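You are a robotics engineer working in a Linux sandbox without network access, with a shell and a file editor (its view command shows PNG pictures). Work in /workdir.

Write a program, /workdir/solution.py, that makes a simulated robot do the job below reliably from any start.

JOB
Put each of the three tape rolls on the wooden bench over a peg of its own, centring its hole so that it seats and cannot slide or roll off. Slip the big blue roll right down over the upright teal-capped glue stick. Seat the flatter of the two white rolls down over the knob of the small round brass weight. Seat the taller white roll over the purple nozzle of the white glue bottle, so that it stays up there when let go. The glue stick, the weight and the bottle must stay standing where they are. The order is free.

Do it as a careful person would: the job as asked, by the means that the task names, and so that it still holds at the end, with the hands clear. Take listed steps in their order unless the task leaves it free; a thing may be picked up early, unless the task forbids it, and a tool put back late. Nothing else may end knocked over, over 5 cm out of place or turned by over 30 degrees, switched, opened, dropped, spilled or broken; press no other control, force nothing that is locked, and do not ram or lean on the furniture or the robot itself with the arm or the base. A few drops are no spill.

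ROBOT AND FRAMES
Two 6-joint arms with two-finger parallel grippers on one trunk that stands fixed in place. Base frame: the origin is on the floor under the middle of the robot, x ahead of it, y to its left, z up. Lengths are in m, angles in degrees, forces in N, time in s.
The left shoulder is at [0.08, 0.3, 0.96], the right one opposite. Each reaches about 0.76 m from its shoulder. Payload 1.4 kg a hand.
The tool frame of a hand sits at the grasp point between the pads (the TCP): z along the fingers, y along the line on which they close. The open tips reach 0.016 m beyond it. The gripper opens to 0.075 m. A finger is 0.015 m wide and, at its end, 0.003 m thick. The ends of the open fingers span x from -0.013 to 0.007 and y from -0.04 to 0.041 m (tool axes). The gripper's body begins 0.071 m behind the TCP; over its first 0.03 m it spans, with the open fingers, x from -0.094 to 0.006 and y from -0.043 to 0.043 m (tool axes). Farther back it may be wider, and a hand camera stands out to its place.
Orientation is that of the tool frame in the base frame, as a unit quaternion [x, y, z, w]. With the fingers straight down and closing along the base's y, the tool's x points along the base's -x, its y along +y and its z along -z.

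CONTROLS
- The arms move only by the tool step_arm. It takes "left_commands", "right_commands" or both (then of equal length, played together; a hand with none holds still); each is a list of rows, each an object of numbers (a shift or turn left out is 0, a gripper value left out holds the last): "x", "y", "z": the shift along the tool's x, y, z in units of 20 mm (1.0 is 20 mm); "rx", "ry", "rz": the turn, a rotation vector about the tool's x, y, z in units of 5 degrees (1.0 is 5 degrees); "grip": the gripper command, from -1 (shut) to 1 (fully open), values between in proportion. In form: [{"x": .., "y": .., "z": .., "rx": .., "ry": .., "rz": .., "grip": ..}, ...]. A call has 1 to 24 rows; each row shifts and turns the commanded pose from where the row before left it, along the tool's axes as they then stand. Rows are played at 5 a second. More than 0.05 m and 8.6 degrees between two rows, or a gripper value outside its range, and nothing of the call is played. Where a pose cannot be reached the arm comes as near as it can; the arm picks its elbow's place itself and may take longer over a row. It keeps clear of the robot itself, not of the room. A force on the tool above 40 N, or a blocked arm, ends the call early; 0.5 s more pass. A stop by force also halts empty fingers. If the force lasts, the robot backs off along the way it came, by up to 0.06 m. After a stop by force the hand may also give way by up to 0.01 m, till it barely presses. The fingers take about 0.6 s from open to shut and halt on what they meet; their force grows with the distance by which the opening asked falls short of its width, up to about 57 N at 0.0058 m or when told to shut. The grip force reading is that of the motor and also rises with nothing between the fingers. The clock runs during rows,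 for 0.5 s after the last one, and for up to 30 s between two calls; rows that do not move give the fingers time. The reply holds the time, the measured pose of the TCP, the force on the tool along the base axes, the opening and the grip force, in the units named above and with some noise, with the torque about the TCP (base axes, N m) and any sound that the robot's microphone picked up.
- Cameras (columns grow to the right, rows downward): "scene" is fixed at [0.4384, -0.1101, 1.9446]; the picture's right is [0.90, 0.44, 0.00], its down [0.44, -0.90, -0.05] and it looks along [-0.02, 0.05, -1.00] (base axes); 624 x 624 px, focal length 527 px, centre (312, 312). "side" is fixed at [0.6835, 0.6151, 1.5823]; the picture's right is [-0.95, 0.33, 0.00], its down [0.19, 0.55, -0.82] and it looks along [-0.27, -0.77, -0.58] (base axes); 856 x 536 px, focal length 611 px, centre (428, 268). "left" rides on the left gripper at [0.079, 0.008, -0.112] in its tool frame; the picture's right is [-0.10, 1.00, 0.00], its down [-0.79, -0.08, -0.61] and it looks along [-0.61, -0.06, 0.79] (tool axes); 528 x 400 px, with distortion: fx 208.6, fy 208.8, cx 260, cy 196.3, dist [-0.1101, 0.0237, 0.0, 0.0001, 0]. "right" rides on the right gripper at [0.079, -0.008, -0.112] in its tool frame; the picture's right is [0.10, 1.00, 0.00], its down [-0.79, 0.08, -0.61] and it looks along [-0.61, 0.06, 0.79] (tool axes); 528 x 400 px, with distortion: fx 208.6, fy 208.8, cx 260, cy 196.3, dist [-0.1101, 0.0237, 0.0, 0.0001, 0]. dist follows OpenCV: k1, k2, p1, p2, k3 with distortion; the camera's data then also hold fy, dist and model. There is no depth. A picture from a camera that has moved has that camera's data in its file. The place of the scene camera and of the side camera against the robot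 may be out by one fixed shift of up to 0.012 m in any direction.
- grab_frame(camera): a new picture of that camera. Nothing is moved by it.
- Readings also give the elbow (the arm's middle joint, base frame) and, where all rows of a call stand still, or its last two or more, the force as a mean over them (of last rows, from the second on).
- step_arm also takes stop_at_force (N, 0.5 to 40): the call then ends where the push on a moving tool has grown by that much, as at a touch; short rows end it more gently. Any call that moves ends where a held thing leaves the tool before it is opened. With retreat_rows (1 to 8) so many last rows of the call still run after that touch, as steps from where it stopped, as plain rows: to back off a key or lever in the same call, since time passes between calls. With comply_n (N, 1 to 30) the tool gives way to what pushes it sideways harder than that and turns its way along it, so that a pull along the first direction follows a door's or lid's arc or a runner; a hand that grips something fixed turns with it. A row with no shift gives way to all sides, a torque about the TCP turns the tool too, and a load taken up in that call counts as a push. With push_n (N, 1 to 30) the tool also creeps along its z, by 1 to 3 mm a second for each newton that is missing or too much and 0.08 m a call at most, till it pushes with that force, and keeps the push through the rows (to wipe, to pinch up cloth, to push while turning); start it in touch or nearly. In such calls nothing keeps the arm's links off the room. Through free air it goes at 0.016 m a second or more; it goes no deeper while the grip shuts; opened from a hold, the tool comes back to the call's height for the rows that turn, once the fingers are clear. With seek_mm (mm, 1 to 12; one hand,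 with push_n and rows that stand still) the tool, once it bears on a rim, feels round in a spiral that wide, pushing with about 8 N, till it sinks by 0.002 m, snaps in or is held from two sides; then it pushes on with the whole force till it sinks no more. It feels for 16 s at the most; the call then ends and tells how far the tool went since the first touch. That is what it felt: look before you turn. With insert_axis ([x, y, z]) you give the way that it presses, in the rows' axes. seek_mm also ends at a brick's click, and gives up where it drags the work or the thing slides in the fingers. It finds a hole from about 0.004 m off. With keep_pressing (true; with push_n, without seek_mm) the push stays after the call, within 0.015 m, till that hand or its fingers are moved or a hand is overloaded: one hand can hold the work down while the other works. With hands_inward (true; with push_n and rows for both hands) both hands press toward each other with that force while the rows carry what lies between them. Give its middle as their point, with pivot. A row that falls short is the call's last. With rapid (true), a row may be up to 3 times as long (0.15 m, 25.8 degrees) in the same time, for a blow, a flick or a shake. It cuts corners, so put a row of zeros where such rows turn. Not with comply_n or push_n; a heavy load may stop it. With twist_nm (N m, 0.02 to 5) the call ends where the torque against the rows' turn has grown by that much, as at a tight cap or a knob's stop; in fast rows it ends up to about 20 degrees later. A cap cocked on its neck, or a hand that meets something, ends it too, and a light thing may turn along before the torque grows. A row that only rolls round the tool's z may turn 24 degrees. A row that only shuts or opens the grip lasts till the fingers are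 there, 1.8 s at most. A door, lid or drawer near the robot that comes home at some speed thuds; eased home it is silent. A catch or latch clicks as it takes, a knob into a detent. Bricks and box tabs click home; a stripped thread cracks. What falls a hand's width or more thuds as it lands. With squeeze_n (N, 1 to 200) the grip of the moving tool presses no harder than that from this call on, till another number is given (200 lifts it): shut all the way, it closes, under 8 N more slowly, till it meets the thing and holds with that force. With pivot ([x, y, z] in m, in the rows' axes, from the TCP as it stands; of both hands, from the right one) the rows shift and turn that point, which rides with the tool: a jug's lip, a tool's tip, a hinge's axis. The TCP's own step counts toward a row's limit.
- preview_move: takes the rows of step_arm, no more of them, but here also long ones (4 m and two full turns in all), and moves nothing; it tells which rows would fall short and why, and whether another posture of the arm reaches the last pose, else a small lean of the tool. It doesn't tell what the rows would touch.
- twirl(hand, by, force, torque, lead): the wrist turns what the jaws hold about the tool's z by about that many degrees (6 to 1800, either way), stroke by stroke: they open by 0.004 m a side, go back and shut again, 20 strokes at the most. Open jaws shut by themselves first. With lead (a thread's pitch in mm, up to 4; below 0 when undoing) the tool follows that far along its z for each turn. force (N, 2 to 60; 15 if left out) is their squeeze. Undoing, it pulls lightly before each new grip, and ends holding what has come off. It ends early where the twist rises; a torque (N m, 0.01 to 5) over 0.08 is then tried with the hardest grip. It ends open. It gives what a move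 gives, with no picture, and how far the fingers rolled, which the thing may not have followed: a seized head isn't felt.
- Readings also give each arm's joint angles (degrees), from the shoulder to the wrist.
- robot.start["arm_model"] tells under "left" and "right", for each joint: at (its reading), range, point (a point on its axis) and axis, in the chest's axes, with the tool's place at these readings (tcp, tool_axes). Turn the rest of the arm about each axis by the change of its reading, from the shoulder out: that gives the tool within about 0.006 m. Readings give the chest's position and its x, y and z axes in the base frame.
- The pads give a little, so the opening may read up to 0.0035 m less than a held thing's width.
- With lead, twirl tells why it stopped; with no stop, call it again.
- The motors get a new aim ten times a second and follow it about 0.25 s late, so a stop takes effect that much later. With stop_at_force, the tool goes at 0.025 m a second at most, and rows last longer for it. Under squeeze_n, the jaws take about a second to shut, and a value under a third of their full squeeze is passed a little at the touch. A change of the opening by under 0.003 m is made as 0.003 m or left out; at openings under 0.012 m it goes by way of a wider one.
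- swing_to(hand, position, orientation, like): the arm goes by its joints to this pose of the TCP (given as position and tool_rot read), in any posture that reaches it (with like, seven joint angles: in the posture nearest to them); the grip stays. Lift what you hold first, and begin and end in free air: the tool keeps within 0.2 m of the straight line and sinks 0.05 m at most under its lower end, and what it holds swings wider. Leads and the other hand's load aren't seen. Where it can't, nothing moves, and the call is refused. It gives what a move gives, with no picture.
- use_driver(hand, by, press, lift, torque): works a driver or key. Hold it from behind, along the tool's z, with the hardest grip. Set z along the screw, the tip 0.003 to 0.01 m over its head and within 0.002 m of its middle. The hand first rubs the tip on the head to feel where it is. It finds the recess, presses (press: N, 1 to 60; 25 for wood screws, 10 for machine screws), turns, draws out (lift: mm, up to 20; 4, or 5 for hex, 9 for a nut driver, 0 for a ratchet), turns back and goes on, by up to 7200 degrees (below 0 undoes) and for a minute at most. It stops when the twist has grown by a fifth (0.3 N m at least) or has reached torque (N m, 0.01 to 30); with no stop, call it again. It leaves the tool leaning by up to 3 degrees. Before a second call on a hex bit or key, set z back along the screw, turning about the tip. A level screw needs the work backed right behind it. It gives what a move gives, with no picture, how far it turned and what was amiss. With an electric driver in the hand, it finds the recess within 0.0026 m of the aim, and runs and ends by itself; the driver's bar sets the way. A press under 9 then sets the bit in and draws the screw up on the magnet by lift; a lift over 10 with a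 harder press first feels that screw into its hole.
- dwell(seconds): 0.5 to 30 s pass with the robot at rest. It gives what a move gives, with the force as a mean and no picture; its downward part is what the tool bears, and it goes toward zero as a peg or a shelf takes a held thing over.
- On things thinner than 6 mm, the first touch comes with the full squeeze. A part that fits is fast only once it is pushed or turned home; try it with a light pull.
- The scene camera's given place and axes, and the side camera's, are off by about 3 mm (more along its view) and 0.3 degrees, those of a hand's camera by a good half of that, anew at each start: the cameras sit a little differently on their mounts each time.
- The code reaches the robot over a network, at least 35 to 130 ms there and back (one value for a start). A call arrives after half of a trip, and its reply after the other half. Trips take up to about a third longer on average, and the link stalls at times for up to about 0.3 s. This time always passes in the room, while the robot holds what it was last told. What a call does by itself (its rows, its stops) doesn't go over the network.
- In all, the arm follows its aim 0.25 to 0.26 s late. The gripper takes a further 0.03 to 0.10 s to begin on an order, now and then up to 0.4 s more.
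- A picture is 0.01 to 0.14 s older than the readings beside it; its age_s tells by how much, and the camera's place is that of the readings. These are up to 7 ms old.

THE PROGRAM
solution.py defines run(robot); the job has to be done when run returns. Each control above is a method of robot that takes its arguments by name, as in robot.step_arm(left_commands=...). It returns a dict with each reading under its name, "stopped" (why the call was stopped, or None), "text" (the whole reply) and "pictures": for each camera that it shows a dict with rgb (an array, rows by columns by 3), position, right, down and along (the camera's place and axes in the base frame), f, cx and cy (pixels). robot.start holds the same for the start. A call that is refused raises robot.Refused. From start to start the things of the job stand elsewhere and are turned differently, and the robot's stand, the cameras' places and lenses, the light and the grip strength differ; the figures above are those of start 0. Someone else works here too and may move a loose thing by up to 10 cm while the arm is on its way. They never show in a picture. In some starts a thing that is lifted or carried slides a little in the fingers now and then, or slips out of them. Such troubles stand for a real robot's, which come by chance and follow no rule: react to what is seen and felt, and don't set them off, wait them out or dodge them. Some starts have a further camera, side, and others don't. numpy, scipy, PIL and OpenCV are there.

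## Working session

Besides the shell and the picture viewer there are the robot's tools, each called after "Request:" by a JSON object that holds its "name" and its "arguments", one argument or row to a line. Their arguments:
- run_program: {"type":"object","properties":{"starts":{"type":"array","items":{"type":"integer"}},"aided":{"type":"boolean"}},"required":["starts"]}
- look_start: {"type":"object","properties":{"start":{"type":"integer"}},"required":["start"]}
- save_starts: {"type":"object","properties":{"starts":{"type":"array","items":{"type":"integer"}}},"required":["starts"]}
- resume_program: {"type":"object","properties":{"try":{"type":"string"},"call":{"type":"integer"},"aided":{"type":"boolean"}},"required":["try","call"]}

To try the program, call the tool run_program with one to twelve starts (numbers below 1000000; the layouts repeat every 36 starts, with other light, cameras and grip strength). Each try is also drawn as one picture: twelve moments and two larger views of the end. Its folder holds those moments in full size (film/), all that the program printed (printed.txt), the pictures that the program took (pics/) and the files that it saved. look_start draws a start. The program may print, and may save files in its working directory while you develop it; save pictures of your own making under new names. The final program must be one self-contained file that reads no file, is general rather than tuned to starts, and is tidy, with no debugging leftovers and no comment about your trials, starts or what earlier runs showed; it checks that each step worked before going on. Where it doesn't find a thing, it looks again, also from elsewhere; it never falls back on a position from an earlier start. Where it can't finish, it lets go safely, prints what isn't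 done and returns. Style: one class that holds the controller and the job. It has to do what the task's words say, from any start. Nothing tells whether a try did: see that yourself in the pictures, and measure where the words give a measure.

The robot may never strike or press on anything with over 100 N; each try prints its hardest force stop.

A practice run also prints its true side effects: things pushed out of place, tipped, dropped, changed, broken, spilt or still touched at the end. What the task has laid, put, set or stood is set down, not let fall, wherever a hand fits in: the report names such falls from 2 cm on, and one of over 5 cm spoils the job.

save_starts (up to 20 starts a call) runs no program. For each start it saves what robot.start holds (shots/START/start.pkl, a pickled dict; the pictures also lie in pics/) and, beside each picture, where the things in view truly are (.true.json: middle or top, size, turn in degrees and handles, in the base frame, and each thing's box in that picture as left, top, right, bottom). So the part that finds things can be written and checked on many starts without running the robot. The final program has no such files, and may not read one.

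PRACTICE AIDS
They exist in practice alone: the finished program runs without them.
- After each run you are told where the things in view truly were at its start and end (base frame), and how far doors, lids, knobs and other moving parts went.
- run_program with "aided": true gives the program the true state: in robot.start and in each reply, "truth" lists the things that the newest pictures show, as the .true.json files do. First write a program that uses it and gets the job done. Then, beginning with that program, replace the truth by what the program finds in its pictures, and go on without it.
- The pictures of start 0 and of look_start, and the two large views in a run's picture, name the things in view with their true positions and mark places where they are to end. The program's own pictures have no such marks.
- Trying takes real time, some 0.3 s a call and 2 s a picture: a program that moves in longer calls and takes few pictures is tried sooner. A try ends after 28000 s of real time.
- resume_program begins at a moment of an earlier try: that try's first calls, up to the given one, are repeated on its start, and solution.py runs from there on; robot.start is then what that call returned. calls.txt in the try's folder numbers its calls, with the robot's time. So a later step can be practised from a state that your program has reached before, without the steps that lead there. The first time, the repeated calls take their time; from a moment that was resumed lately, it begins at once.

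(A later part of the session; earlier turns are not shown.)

```bash
cd /workdir; ls -la . src dev runs; cat src/a_head.py
```

```text
.:
total 52
drwxr-xr-x  9 agent agent 4096 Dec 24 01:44 .
drwxr-xr-x 22 root  root  4096 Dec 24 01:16 ..
drwxr-xr-x  2 agent agent 4096 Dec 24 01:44 dev
-rw-r--r--  1 agent agent  467 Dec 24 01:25 mont.py
drwxr-xr-x  2 agent agent 4096 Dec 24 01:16 pics
-rw-r--r--  1 agent agent  778 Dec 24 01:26 reach.py
drwxr-xr-x  7 agent agent 4096 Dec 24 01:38 runs
drwxr-xr-x 42 agent agent 4096 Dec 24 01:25 shots
-rw-r--r--  1 agent agent 3418 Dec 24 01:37 solution.py
drwxr-xr-x  2 agent agent 4096 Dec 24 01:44 src
drwxr-xr-x  3 agent agent 4096 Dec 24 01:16 start0
-rw-r--r--  1 agent agent  710 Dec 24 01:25 tab.py
drwxr-xr-x  2 agent agent 4096 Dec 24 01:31 v

dev:
total 92
drwxr-xr-x 2 agent agent  4096 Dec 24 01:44 .
drwxr-xr-x 9 agent agent  4096 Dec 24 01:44 ..
-rw-r--r-- 1 agent agent  1111 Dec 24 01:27 e1.py
-rw-r--r-- 1 agent agent  1936 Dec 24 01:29 e2.py
-rw-r--r-- 1 agent agent  1206 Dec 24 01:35 e3.py
-rw-r--r-- 1 agent agent   737 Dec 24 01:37 e4.py
-rw-r--r-- 1 agent agent  2664 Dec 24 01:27 lib0.py
-rw-r--r-- 1 agent agent 20964 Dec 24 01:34 poses4.pkl
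-rw-r--r-- 1 agent agent   746 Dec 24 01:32 t1.py
-rw-r--r-- 1 agent agent  4073 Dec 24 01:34 t2.py
-rw-r--r-- 1 agent agent  1945 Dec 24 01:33 t3.py
-rw-r--r-- 1 agent agent  1491 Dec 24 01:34 t4.py
-rw-r--r-- 1 agent agent  1341 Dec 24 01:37 t5.py
-rw-r--r-- 1 agent agent  1213 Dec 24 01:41 t6.py
-rw-r--r-- 1 agent agent   708 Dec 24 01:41 t7.py
-rw-r--r-- 1 agent agent  1156 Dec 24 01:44 t8.py
-rw-r--r-- 1 agent agent  7480 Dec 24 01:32 vis0.py

runs:
total 28
drwxr-xr-x 7 agent agent 4096 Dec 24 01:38 .
drwxr-xr-x 9 agent agent 4096 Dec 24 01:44 ..
drwxr-xr-x 4 agent agent 4096 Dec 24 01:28 003_start0
drwxr-xr-x 4 agent agent 4096 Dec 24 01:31 004_start0
drwxr-xr-x 4 agent agent 4096 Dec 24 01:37 005_start0
drwxr-xr-x 4 agent agent 4096 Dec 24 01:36 005_start36
drwxr-xr-x 4 agent agent 4096 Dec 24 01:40 006_start0

src:
total 32
drwxr-xr-x 2 agent agent  4096 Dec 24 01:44 .
drwxr-xr-x 9 agent agent  4096 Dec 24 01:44 ..
-rw-r--r-- 1 agent agent  6072 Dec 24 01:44 a_head.py
-rw-r--r-- 1 agent agent 15839 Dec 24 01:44 b_vision.py
"""Puts three tape rolls over their pegs: a glue stick, a brass weight and a glue bottle.

Rolls and pegs are round, so each is found by fitting the outline of its profile to a picture.
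One Kalman filter holds their places together with the errors of the arms and the cameras.
A roll is gripped with the hand pitched forward as far as the reach to its peg asks, and is
lowered in short steps while the hand's camera watches both the roll and the peg.
"""
from itertools import permutations, product
from types import SimpleNamespace as Record

import cv2
import numpy as np
from scipy.spatial.transform import Rotation

MM = 0.001
DEG = np.pi / 180
AHEAD, LEFT, UP = np.eye(3)
BENCH = 0.88
ARMS = ("left", "right")
PEG_OF = {"blue roll": "glue stick", "flat roll": "weight", "tall roll": "bottle"}
THINGS = ("blue roll", "weight", "glue stick", "bottle", "tall roll", "flat roll")

SHARP, SMOOTH, FAINT = 1, 0, -1


def round_shape(colour, profile, paint, columns, body=None):
    """A solid of revolution, given in mm as (radius, height) pairs.

    profile: its section, with how each corner shows. paint: circles that bear its colour.
    columns: cylinders that enclose it. body: section of a part that only hides other things.
    """
    profile = np.array(profile, float) * [MM, MM, 1]
    solids = [profile] + ([np.array(body) * MM] if body else [])
    return Record(colour=colour, profile=profile, solids=solids, paint=np.array(paint) * MM,
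                  columns=np.array(columns) * MM, radius=profile[:, 0].max(),
                  height=profile[:, 1].max())


SHAPES = {
    "blue roll": round_shape(
        "blue",
        [(38, 0, SHARP), (55.9, 0, SHARP), (55.9, 24.8, SHARP), (41.1, 24.9, SHARP),
         (38, 24.9, SHARP), (38, 0, SHARP)],
        paint=[(48, 25), (56, 12)], columns=[(56, 25)]),
    "flat roll": round_shape(
        "white",
        [(12.5, 0, FAINT), (25.9, 0, SHARP), (26, 11.7, SHARP), (13.8, 11.8, SHARP),
         (12.5, 11.8, FAINT), (12.5, 0, FAINT)],
        paint=[(20, 12), (26, 6)], columns=[(26, 12.5)]),
    "tall roll": round_shape(
        "white",
        [(12.5, 0, FAINT), (25, 0, SHARP), (25.1, 24.1, SHARP), (13.8, 24.2, SHARP),
         (12.5, 24.2, FAINT), (12.5, 0, FAINT)],
        paint=[(19.5, 24.4), (25.1, 7), (25.1, 18)], columns=[(25, 25)]),
    "weight": round_shape(
        "brass",
        [(0, 0, SMOOTH), (24.4, 0, SMOOTH), (24.4, 1.6, SMOOTH), (24.6, 17.8, SMOOTH),
         (23.8, 18.9, SMOOTH), (6.4, 22.4, SMOOTH), (6, 31.9, SMOOTH), (11.5, 36.9, SMOOTH),
         (11.9, 40.2, SMOOTH), (11.2, 42.2, SMOOTH), (10, 43.1, SMOOTH), (0, 44, SMOOTH)],
        paint=[(17, 20.5), (24.6, 10), (5, 43.7)], columns=[(25, 21), (12, 44)]),
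    "glue stick": round_shape(
        "teal",
        [(0, 0, SMOOTH), (12, 0, SMOOTH), (12.6, 11.8, SMOOTH), (12.1, 14.2, SMOOTH),
         (12.2, 59.1, SHARP), (12.4, 94.1, SMOOTH), (10.7, 96, SMOOTH), (9.2, 96.6, SMOOTH),
         (0, 96.8, SMOOTH)],
        paint=[(7, 97), (12.4, 68), (12.5, 85)], columns=[(12.5, 97)]),
    "bottle": round_shape(
        "purple",
        [(0, 133, SMOOTH), (14.4, 132.9, SHARP), (14.3, 147.7, SMOOTH), (7.3, 150.4, SMOOTH),
         (3.3, 174.5, SMOOTH), (0, 175, SMOOTH)],
        paint=[(9, 150), (14.5, 140), (5.6, 162)],
        columns=[(33, 110), (24, 125), (15, 150), (7, 175)],
        body=[(0, 0), (32, 0), (32, 103), (13, 128), (13, 132), (0, 132)]),
}

# The screw press as boxes about its middle: half depth, half width, height.
PRESS = np.array([(110, 175, 24), (100, 140, 100), (28, 172, 245), (20, 152, 360)]) * MM

# A finger in the tool frame: z, its two edges along x, and its thickness there.
FINGER = np.array([(16, -4, 6, 3), (6, -12, 7, 5), (-6, -21, 8, 7), (-20, -32, 9, 11),
                   (-38, -48, 10, 17), (-54, -95, 11, 22), (-66, -95, 12, 22)]) * MM
FULL_OPENING = 0.075


# ---------------------------------------------------------------- geometry

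def norm(v):
    return np.linalg.norm(v, axis=-1)


def unit(v):
    return v / np.maximum(norm(v), 1e-12)[..., None]


def turn(vector):
    return Rotation.from_rotvec(vector).as_matrix()


def turn_about(axis, angles):
    return turn(np.multiply.outer(angles, axis))


def turn_of(matrix):
    return Rotation.from_matrix(matrix).as_rotvec()


def tilt_to(axis):
    """The shortest rotation that takes the vertical to this axis."""
    return turn(unit(np.cross(UP, axis)) * tilt_of(axis))


def tilt_of(axis):
    return np.arccos(np.clip(axis[2], -1, 1))


def circle(radius, height, count):
    a = np.linspace(0, 2 * np.pi, count, endpoint=False)
    return np.stack([radius * np.cos(a), radius * np.sin(a), np.full(count, height)], 1)


def grid(*axes):
    return np.stack(np.meshgrid(*axes, indexing="ij"), -1).reshape(-1, len(axes))


def placed(name, foot, axis=UP):
    """A thing at a pose: the middle of its underside and the direction of its axis."""
    return Record(name=name, shape=SHAPES[name], foot=np.array(foot, float), axis=np.array(axis))


def hides(thing, eye, points):
    """Which of the points the thing hides from the eye."""
    frame = tilt_to(thing.axis)
    start = (points - thing.foot) @ frame
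    ray = unit(eye - points) @ frame
    hit = np.zeros(len(points), bool)
    for solid in thing.shape.solids:
        r0, z0 = solid[:-1, 0], solid[:-1, 1]
        dr, dz = np.diff(solid[:, 0]), np.diff(solid[:, 1])
        dz = np.where(np.abs(dz) < 1e-5, 1e-5, dz)
        radius, slope = r0 + dr / dz * (start[:, 2:] - z0), dr / dz * ray[:, 2:]
        a = (ray[:, :2] ** 2).sum(1)[:, None] - slope ** 2
        b = (ray[:, :2] * start[:, :2]).sum(1)[:, None] - radius * slope
        root = b * b - a * ((start[:, :2] ** 2).sum(1)[:, None] - radius ** 2)
        for sign in (-1, 1):
            t = (sign * np.sqrt(np.maximum(root, 0)) - b) / np.where(a == 0, 1e-12, a)
            share = (start[:, 2:] + t * ray[:, 2:] - z0) / dz
            hit |= ((root > 0) & (t > 0.6 * MM) & (t < norm(eye - points)[:, None])
                    & (share >= 0) & (share <= 1)).any(1)
    return hit
```

```bash
cd /workdir; cat src/b_vision.py
```

```text
# ---------------------------------------------------------------- pictures

def make_view(picture):
    u, _, vt = np.linalg.svd(np.array([picture[k] for k in ("right", "down", "along")], float).T)
    dist = picture.get("dist")
    rgb = np.ascontiguousarray(picture["rgb"], np.uint8)
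    return Record(rgb=rgb, eye=np.array(picture["position"], float), axes=u @ vt,
                  focal=np.array([picture["f"], picture.get("fy", picture["f"])], float),
                  centre=np.array([picture["cx"], picture["cy"]], float) - 0.5,
                  dist=np.zeros(5) if dist is None else np.array(dist, float),
                  covered=np.zeros(rgb.shape[:2], np.uint8))


def distort(view, xy):
    k1, k2, p1, p2, k3 = view.dist
    x, y = xy[..., 0], xy[..., 1]
    r2 = x * x + y * y
    gain = 1 + r2 * (k1 + r2 * (k2 + r2 * k3))
    bent = [x * gain + 2 * p1 * x * y + p2 * (r2 + 2 * x * x),
            y * gain + 2 * p2 * x * y + p1 * (r2 + 2 * y * y)]
    return np.stack(bent, -1) * view.focal + view.centre


def undistort(view, pixels):
    xy = (pixels - view.centre) / view.focal
    for _ in range(25):
        xy = xy + 0.8 * (pixels - distort(view, xy)) / view.focal
    return xy


def project(view, points):
    local = (points - view.eye) @ view.axes
    return distort(view, np.clip(local[..., :2] / np.maximum(local[..., 2:], 1e-4), -3, 3))


def pixel_values(image, pixels):
    index = np.rint(pixels).astype(int)
    return image[index[..., 1].clip(0, image.shape[0] - 1),
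                 index[..., 0].clip(0, image.shape[1] - 1)]


def in_sight(view, points, others=()):
    """Which points lie in the picture, hidden neither by the robot nor by the other things."""
    pixels = project(view, points)
    seen = ((pixels > 3) & (pixels < np.array(view.covered.shape[::-1]) - 4)).all(-1)
    seen &= pixel_values(view.covered, pixels) == 0
    for other in others:
        seen &= ~hides(other, view.eye, points)
    return seen


def wood_colour(view):
    """The colour of the bench top in this picture, if enough of it shows."""
    points = grid(np.arange(0.42, 0.68, 0.01), np.arange(-0.25, 0.3, 0.01), [BENCH])
    colours = pixel_values(view.rgb, project(view, points[in_sight(view, points)]))
    colours = colours[colours[:, 0] < 250]
    return np.median(colours, axis=0) + 1.0 if len(colours) > 60 else None


def analyse(view, wood):
    """Adds maps of colour and of edge strength to a view; the bench sets the white balance."""
    def above(value, low, high):
        return np.clip((value - low) / (high - low), 0, 1)

    image = view.rgb.astype(np.float32)
    view.lab = cv2.GaussianBlur(cv2.cvtColor(image / 255, cv2.COLOR_RGB2Lab), (0, 0), 0.6)
    view.lab *= np.float32([1, 1.5, 1.5])
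    image = cv2.GaussianBlur(image, (0, 0), 0.7)
    r, g, b = cv2.split(image * np.float32([200, 165, 135] / wood) + 4)
    view.colours = {
        "blue": above(b / r, 1.25, 1.5) * above(b / g, 1.15, 1.3) * above(g / r, 0.95, 1.1),
        "teal": above(g / r, 1.2, 1.45) * above(b / r, 1.1, 1.3) * above(g / b, 0.8, 0.9),
        "purple": above(b / g, 1.2, 1.45) * above(r / g, 1.05, 1.2),
        "brass": above(g / b, 1.45, 1.75) * above(r / g, 0.95, 1.05),
        "white": above(b / r, 0.72, 0.8) * above(r / b, 0.8, 0.9) * above(g, 75, 105),
    }
    dx, dy = (cv2.Sobel(view.lab, -1, *order) / 8 for order in ((1, 0), (0, 1)))
    slopes = [norm(dx * np.float32(np.cos(a)) + dy * np.float32(np.sin(a)))
              for a in np.arange(8) * np.pi / 8]
    view.edges = np.stack([cv2.GaussianBlur(s / (s + 4), (0, 0), 0.6) for s in slopes])


def straight_edges(view):
    """The straight edges in a view, each as the rays (camera axes) to its two ends."""
    height, width = view.covered.shape
    cx, cy = view.centre
    span = undistort(view, np.array([[0, cy], [width - 1, cy], [cx, 0], [cx, height - 1]]))
    low, high, step = span.min(0), span.max(0), 1 / (1.3 * view.focal[0])
    plane = np.stack(np.meshgrid(*(np.arange(low[i], high[i], step) for i in (0, 1))), -1)
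    grey = cv2.remap(cv2.cvtColor(view.rgb, cv2.COLOR_RGB2GRAY), np.float32(distort(view, plane)),
                     None, cv2.INTER_CUBIC, borderMode=cv2.BORDER_REPLICATE)
    ends = cv2.createLineSegmentDetector().detect(grey)[0]
    ends = np.zeros((0, 2, 2)) if ends is None else ends.reshape(-1, 2, 2).astype(float)
    ends = ends[norm(ends[:, 0] - ends[:, 1]) > 16] * step + low
    share = np.linspace(0.1, 0.9, 5)[:, None]
    along = distort(view, ends[:, :1] * share + ends[:, 1:] * (1 - share))
    ends = ends[pixel_values(view.covered, along).mean(1) < 0.3]
    return unit(np.concatenate([ends, np.ones((len(ends), 2, 1))], -1))


def room_axes(view):
    """The directions along which the furniture's edges run, from an overhead view."""
    rays = straight_edges(view) @ view.axes.T
    run = np.diff(rays[..., :2] / rays[..., 2:], axis=1)[:, 0]
    tried = np.arange(-45, 45, 0.1) * DEG
    miss = (np.arctan2(run[:, 1], run[:, 0]) - tried[:, None] + 45 * DEG) % (90 * DEG) - 45 * DEG
    return turn_about(UP, tried[(np.exp(-(miss / DEG) ** 2) @ norm(run)).argmax()])


def square_to_room(view, room, doubt):
    """The turn of the camera that lines its straight edges up with the room, and its covariance."""
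    ends = straight_edges(view)
    normal, middle = np.cross(ends[:, 0], ends[:, 1]), unit(ends.sum(1))
    noise = np.hypot(0.002, 1.2 / (norm(normal) * view.focal[0]) ** 1.5)
    rows, axes, prior = np.arange(len(ends)), view.axes, np.eye(3) / (5 * DEG) ** 2
    for slack in np.r_[np.geomspace(max(doubt, 0.5 * DEG), 0.15 * DEG, 14), 0, 0, 0]:
        planes = unit(normal) @ axes.T
        lever = np.sqrt(np.maximum(1 - (middle @ axes.T @ room) ** 2, 1e-4))
        misses = planes @ room / lever
        nearest = np.abs(misses).argmin(1)
        miss, lever = misses[rows, nearest], lever[rows, nearest]
        slope = np.cross(planes, room.T[nearest]) / lever[:, None]
        sigma = np.hypot(noise, slack)
        weight = (lever > 0.2) / (sigma * (1 + (miss / sigma / 2) ** 2)) ** 2
        information = (slope.T * weight) @ slope + prior
        pull = slope.T @ (weight * miss) + prior @ turn_of(axes @ view.axes.T)
        axes = turn(-np.linalg.solve(information, pull)) @ axes
    if (np.abs(miss) < 3 * noise).sum() < 20:
        return None
    return turn_of(axes @ view.axes.T), 4 * np.linalg.inv(information)


def outline(view, thing):
    """Points and tangents along the thing's silhouette and sharp edges, as the view sees them."""
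    profile, frame = thing.shape.profile, tilt_to(thing.axis)
    eye = (view.eye - thing.foot) @ frame
    out, bearing = max(np.hypot(eye[0], eye[1]), 1e-6), np.arctan2(eye[1], eye[0])
    distance = norm(eye - profile[:, 1].mean() * UP)
    spacing = 1.5 * max(distance, 0.08) / view.focal[0]
    sides = np.diff(profile[:, :2], axis=0)
    normals = unit(sides[:, ::-1] * [1, -1])
    points, tangents = [], []
    for i, (r, z, kind) in enumerate(profile[:-1]):
        if r > 0 and kind != FAINT:
            ring = circle(r, z, max(8, int(2 * np.pi * r / spacing)))
            before, after = (n[0] * (ring[:, :2] @ eye[:2] / r - r) + n[1] * (eye[2] - z) > 0
                             for n in normals[[i - 1, i]])
            ring = ring[before | after if kind == SHARP else before != after]
            points.append(ring)
            tangents.append(np.cross(UP, ring) / r)
        if normals[i, 0] > 0.3:
            cosine = (r - normals[i, 1] / normals[i, 0] * (eye[2] - z)) / out
            count = round(norm(sides[i]) * out / distance / spacing)
            if abs(cosine) < 1 and count:
                section = profile[i, :2] + np.outer((np.arange(count) + 0.5) / count, sides[i])
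                for a in bearing + np.arccos(cosine) * np.array([-1, 1]):
                    plane = np.array([[np.cos(a), np.sin(a), 0], UP])
                    points.append(section @ plane)
                    tangents.append(np.tile(unit(sides[i]) @ plane, (count, 1)))
    points = np.concatenate(points) @ frame.T + thing.foot
    shown = ~hides(thing, view.eye, points)
    return points[shown], np.concatenate(tangents)[shown] @ frame.T


def visible_outline(view, thing, others):
    """The outline's points in sight, their normals in the picture, and their share of it."""
    points, tangents = outline(view, thing)
    seen = in_sight(view, points, others)
    points, tangents = points[seen], tangents[seen]
    along = unit(project(view, points + 0.1 * MM * tangents) - project(view, points))
    return points, along[:, ::-1] * [1, -1], seen.sum() / max(len(seen), 1)


def visible_paint(view, thing, others):
    points = np.concatenate([circle(r, z, 20) for r, z in thing.shape.paint])
    points = points @ tilt_to(thing.axis).T + thing.foot
    return points[in_sight(view, points, [thing, *others])]


def nearest_edges(view, pixels, normals, reach):
    """How far along each normal the picture has an edge (pixels), and how strong that is."""
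    steps = np.arange(-reach - 1, reach + 1.01, 0.5)
    lines = pixels[:, None] + normals[:, None] * steps[:, None]
    across = (normals[:, ::-1] * [1, -1])[:, None]
    shades = sum(cv2.remap(view.lab, np.float32(lines + k * across), None, cv2.INTER_CUBIC,
                           borderMode=cv2.BORDER_REPLICATE) for k in (-1, 0, 1)) / 3
    slope, steps = norm(shades[:, 2:] - shades[:, :-2]), steps[2:-2]
    before, at, after = slope[:, :-2], slope[:, 1:-1], slope[:, 2:]
    merit = np.where((at >= before) & (at > after), at * np.exp(-(steps / reach) ** 2), 0)
    best = np.arange(len(pixels)), merit.argmax(1)
    bend = np.minimum(before[best] - 2 * at[best] + after[best], -1e-6)
    found = merit[best] > 0
    return (steps[best[1]] + 0.25 * (before[best] - after[best]) / bend) * found, at[best] * found


def rough_fit(view, thing, spread, others):
    """Shifts the thing, within the covariance spread, to where edges and colour agree best."""
    points, normals, _ = visible_outline(view, thing, others)
    if len(points) < 12:
        return thing
    points, normals = (a[::1 + len(points) // 120] for a in (points, normals))
    pixels = project(view, points)
    motion = np.stack([project(view, points + MM * e) - pixels for e in np.eye(3)], -1) / MM
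    motion = np.einsum("nij,ni->nj", motion, normals)
    root = 3.3 * np.linalg.cholesky(spread)
    squares, directions = np.linalg.eigh(root.T @ motion.T @ motion @ root / len(points))
    counts = np.minimum(np.sqrt(np.maximum(squares, 0)) / 0.8 + 0.5, [3, 18, 24]).astype(int)
    trials = grid(*(np.arange(-n, n + 1) / max(n, 1) for n in counts))
    trials = trials[norm(trials) <= 1.01]
    shifts = (trials @ (root @ directions).T)[:, None]
    slant = np.rint(np.arctan2(normals[:, 1], normals[:, 0]) * 8 / np.pi).astype(int) % 8
    moved = project(view, points + shifts)
    merit = sum(pixel_values(view.edges[k], moved[:, slant == k]).sum(1) for k in range(8))
    merit = merit / len(points) - 0.04 * norm(trials) ** 2
    paint = visible_paint(view, thing, others)
    if len(paint):
        colour = view.colours[thing.shape.colour]
        merit += 0.4 * pixel_values(colour, project(view, paint + shifts)).mean(1)
    return placed(thing.name, thing.foot + shifts[merit.argmax(), 0], thing.axis)


def fit(view, guess, spread, others=(), tilt_doubt=1e-4):
    """Fits a thing's outline to the picture near a guess. None if too little of it is in sight.

    The result also has its covariance, the share of its outline in sight, the share of that
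    which lies on edges (support), how well its colour matches, and whether it counts as found.
    """
    thing = rough_fit(view, guess, spread, others)
    start = thing.foot
    prior = np.eye(5) / tilt_doubt ** 2
    prior[:3, :3] = np.linalg.inv(4 * spread + np.eye(3) * (2 * MM) ** 2)
    for reach in (3, 2.5, 2, 1.5, 1.5, 1.5):
        points, normals, share = visible_outline(view, thing, others)
        if len(points) < 16 or share < 0.2:
            return None
        pixels = project(view, points)
        miss, strength = nearest_edges(view, pixels, normals, reach)
        slope = np.stack([((project(view, points + 1e-5 * e) - pixels) * normals).sum(1) / 1e-5
                          for e in np.eye(3)], 1)
        hinges = tilt_to(thing.axis)[:, :2]
        slope = np.hstack([slope, np.cross(points - thing.foot, slope) @ hinges])
        weight = (np.minimum(strength / 6, 1) / (1 + (3 * miss / reach) ** 2) / 0.4) ** 2
        covariance = np.linalg.inv((slope.T * weight) @ slope + prior)
        gone = np.r_[thing.foot - start, np.cross(guess.axis, thing.axis) @ hinges]
        step = covariance @ (slope.T @ (weight * miss) - prior @ gone)
        thing = placed(thing.name, thing.foot + step[:3], turn(hinges @ step[3:]) @ thing.axis)
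    paint = project(view, visible_paint(view, thing, others))
    colours = pixel_values(view.colours[thing.shape.colour], paint)
    ray = points.mean(0) - view.eye
    pixel = norm(ray) / view.focal[0]
    thing.covariance = (covariance[:3, :3] + np.eye(3) * (0.15 * pixel) ** 2
                        + np.outer(ray, ray) * (0.12 * pixel / thing.shape.radius) ** 2)
    thing.share = share
    thing.support = np.mean((np.abs(miss) < 0.75) * np.clip(strength - 1, 0, 1))
    thing.match = colours.mean() if len(colours) else 0.0
    thing.found = thing.support > 0.6 and thing.match > 0.5
    return thing


def search(view, name, others, height=0.0):
    """Looks for a thing all over the bench. Gives the fits that count as found, best first."""
    shape = SHAPES[name]
    colour = view.colours[shape.colour] * (view.covered == 0)
    colour[[0, -1]], colour[:, [0, -1]] = 0, 0
    feet = grid(np.arange(0.3, 0.95, 0.004), np.arange(-0.5, 0.6, 0.004), [BENCH + height])
    radius, level = shape.paint[0]
    for count, least in ((4, 0.2), (16, 0.45)):
        merit = pixel_values(colour, project(view, feet[:, None] + circle(radius, level, count)))
        feet, merit = feet[merit.mean(1) > least], merit.mean(1)[merit.mean(1) > least]
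    blanks = [circle(shape.radius + 8 * MM, level, 16)]
    if name in PEG_OF:
        blanks.append(circle(0.6 * shape.profile[0, 0], level, 8))
    for blank in blanks:
        merit = merit - 0.6 * pixel_values(colour, project(view, feet[:, None] + blank)).mean(1)
    fits = []
    while len(feet) and merit.max() > 0.2 and len(fits) < 8:
        foot = feet[merit.argmax()]
        fits.append(fit(view, placed(name, foot), np.diag([4 * MM, 4 * MM, MM]) ** 2, others))
        apart = norm(feet - foot) > 0.025
        feet, merit = feet[apart], merit[apart]
    fits = [f for f in fits if f and f.found and f.share > 0.45]
    return sorted(fits, key=lambda f: -f.support - 0.3 * f.match)


def find_press(view, room):
    """The middle of the screw press, from the front of its dark green base. None if unseen."""
    step = 2 * MM
    xs, ys = np.arange(0.45, 1.1, step), np.arange(-0.6, 0.6, step)
    points = grid(xs, ys, [BENCH]) @ room.T
    r, g, b = pixel_values(cv2.blur(view.rgb, (3, 3)), project(view, points)).astype(float).T
    wood = wood_colour(view)
    if wood is None:
        return None
    green = (r < 0.55 * wood[0]) & (g / wood[1] > 1.27 * r / wood[0])
    green &= g / wood[1] > 0.83 * b / wood[2]
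    votes = ((2.0 * green - 1) * in_sight(view, points)).reshape(len(xs), len(ys))
    rim, depth, width = 8, 40, round(2 * PRESS[0, 1] / step)
    pattern = -np.ones((depth + rim, width + 2 * rim), np.float32)
    pattern[rim:, rim:-rim] = 1
    merit = cv2.matchTemplate(np.float32(votes), pattern, cv2.TM_CCORR)
    i, j = np.unravel_index(merit.argmax(), merit.shape)
    if merit[i, j] < 0.25 * pattern.size:
        return None
    corner = np.array([xs[i + rim], ys[j + rim]]) - step / 2
    return room @ np.r_[corner + PRESS[0, :2], BENCH]
```

```bash
cd /workdir; cat dev/lib0.py; cat dev/t8.py; cat mont.py
```

```text
import numpy as np, cv2, pickle, time
from scipy.spatial.transform import Rotation as Rot
np.set_printoptions(precision=4, suppress=True, linewidth=200)
def tool_rot(heading, pitch, roll=0.0):
    return (Rot.from_euler('z', heading, degrees=True) * Rot.from_euler('y', 180 - pitch, degrees=True)*Rot.from_euler('z', roll, degrees=True)).as_matrix()
BASE={'left':np.array([0.06,0.3]),'right':np.array([0.06,-0.3])}
class X:
    def __init__(s, robot):
        s.r=robot; s.last=robot.start; s.log=[('start',robot.start)]
        s.cmd={h:s.pose(h) for h in BASE}
        s.truth={}
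        s.upd(robot.start)
    def upd(s,r):
        t=r.get('truth')
        if t is None: return
        if isinstance(t,dict):
            t=t.get('things') or sum([v['things'] if isinstance(v,dict) else v for v in t.values()],[])
        for x in t: s.truth[x['name']]=x
    def pose(s,h):
        return np.array(s.last[h+'_position']), Rot.from_quat(s.last[h+'_tool_rot']).as_matrix()
    def call(s,tag,fn,**k):
        r=getattr(s.r,fn)(**k)
        if 'left_position' in r: s.last=r
        s.upd(r)
        r['_cmd']=dict(s.cmd)
        s.log.append((tag,r)); return r
    def rows(s,p0,R0,p1,R1,v=0.03,w=6.0):
        rv=Rot.from_matrix(R0.T@R1).as_rotvec()
        n=int(max(1,np.ceil(np.linalg.norm(p1-p0)/v),np.ceil(np.degrees(np.linalg.norm(rv))/w)))
        out=[]
        for i in range(n):
            Ri=R0@Rot.from_rotvec(rv*i/n).as_matrix()
            d=Ri.T@(p1-p0)/n/0.02; a=np.degrees(rv)/n/5
            out.append(dict(zip(['x','y','z','rx','ry','rz'],map(float,[*d,*a]))))
        return out
    def go(s,h,p,R=None,v=0.03,tag='go',hold=0,**k):
        p0,R0=s.cmd[h]; p=np.array(p,float)
        if R is None: R=R0
        rows=s.rows(p0,R0,p,R,v)+[{'x':0.0}]*hold
        s.cmd[h]=(p,R)
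        for i in range(0,len(rows),24):
            r=s.call(tag,'step_arm',**{h+'_commands':rows[i:i+24]},**k)
            if r['stopped']: break
        s.rep(h,tag); return r
    def rep(s,h,tag):
        p,R=s.cmd[h]; q,Q=s.pose(h); r=s.last
        print(tag,h,'t',r['t'],'cmd',p,'err mm',np.round((q-p)*1e3,1),'deg',np.round(np.degrees(Rot.from_matrix(R.T@Q).as_rotvec()),2),'F',r[h+'_wrist_force'],'w',r[h+'_gripper_width'],'q',r[h+'_joint angles'],r['stopped'],list(r.get('pictures',{})))
    def grip(s,h,g,n=1,**k):
        r=s.call('grip','step_arm',**{h+'_commands':[{'grip':g}]*n},**k); s.rep(h,'grip'); return r
    def pic(s,c,tag='pic'):
        return s.call(tag,'grab_frame',camera=c)
    def save(s):
        pickle.dump(s.log,open('log.pkl','wb'))
    def head(s,h,p):
        d=np.array(p[:2])-BASE[h]; return np.degrees(np.arctan2(d[1],d[0]))
import sys,pickle,json,time; sys.path+=['.']
exec(open('src/a_head.py').read()+open('src/b_vision.py').read())
np.set_printoptions(precision=1,suppress=True,linewidth=200)
NAMES={"blue roll":"masking tape","glue stick":"glue stick","flat roll":"narrow tape roll","weight":"brass paper weight","tall roll":"medium tape roll","bottle":"glue bottle"}
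for s in range(40):
    d=pickle.load(open(f'shots/{s}/start.pkl','rb'))
    t={x['name']:np.array(x['centre']) for x in json.load(open(f'shots/{s}/pics/000_scene.true.json'))['things']}
    t0=time.time(); v=make_view(d['pictures']['scene']); analyse(v,wood_colour(v)); room=room_axes(v); pr=find_press(v,room)
    o=[];others=[];sh=None
    for n in THINGS:
        F=search(v,n,others)
        if sh is None: sh=(F[0].foot-t[NAMES[n]])[:2]
        o.append(n[:4]+':'+'|'.join('%.0f s%.2f m%.1f'%(1e3*norm((f.foot-t[NAMES[n]])[:2]-sh),f.support,f.match) for f in F[:3]))
        if F and SHAPES[n].colour!='white': others.append(F[0])
    print(s,'%.1f'%(turn_of(room)[2]/DEG),None if pr is None else ((pr-t['light pad'])[:2]-[.21,-.6]-sh).round(3)*1e3,' '.join(o).replace('0.','.'))
print(time.time()-t0)
import cv2,numpy as np,sys
def mont(ims,cols,out,w=None):
    if w: ims=[cv2.resize(i,(w,int(i.shape[0]*w/i.shape[1])),interpolation=cv2.INTER_AREA if w<i.shape[1] else cv2.INTER_CUBIC) for i in ims]
    H=max(i.shape[0] for i in ims);W=max(i.shape[1] for i in ims)
    rows=(len(ims)+cols-1)//cols
    M=np.zeros((rows*H,cols*W,3),np.uint8)
    for k,i in enumerate(ims):
        r,c=divmod(k,cols); M[r*H:r*H+i.shape[0],c*W:c*W+i.shape[1]]=i
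    cv2.imwrite(out,M)
```

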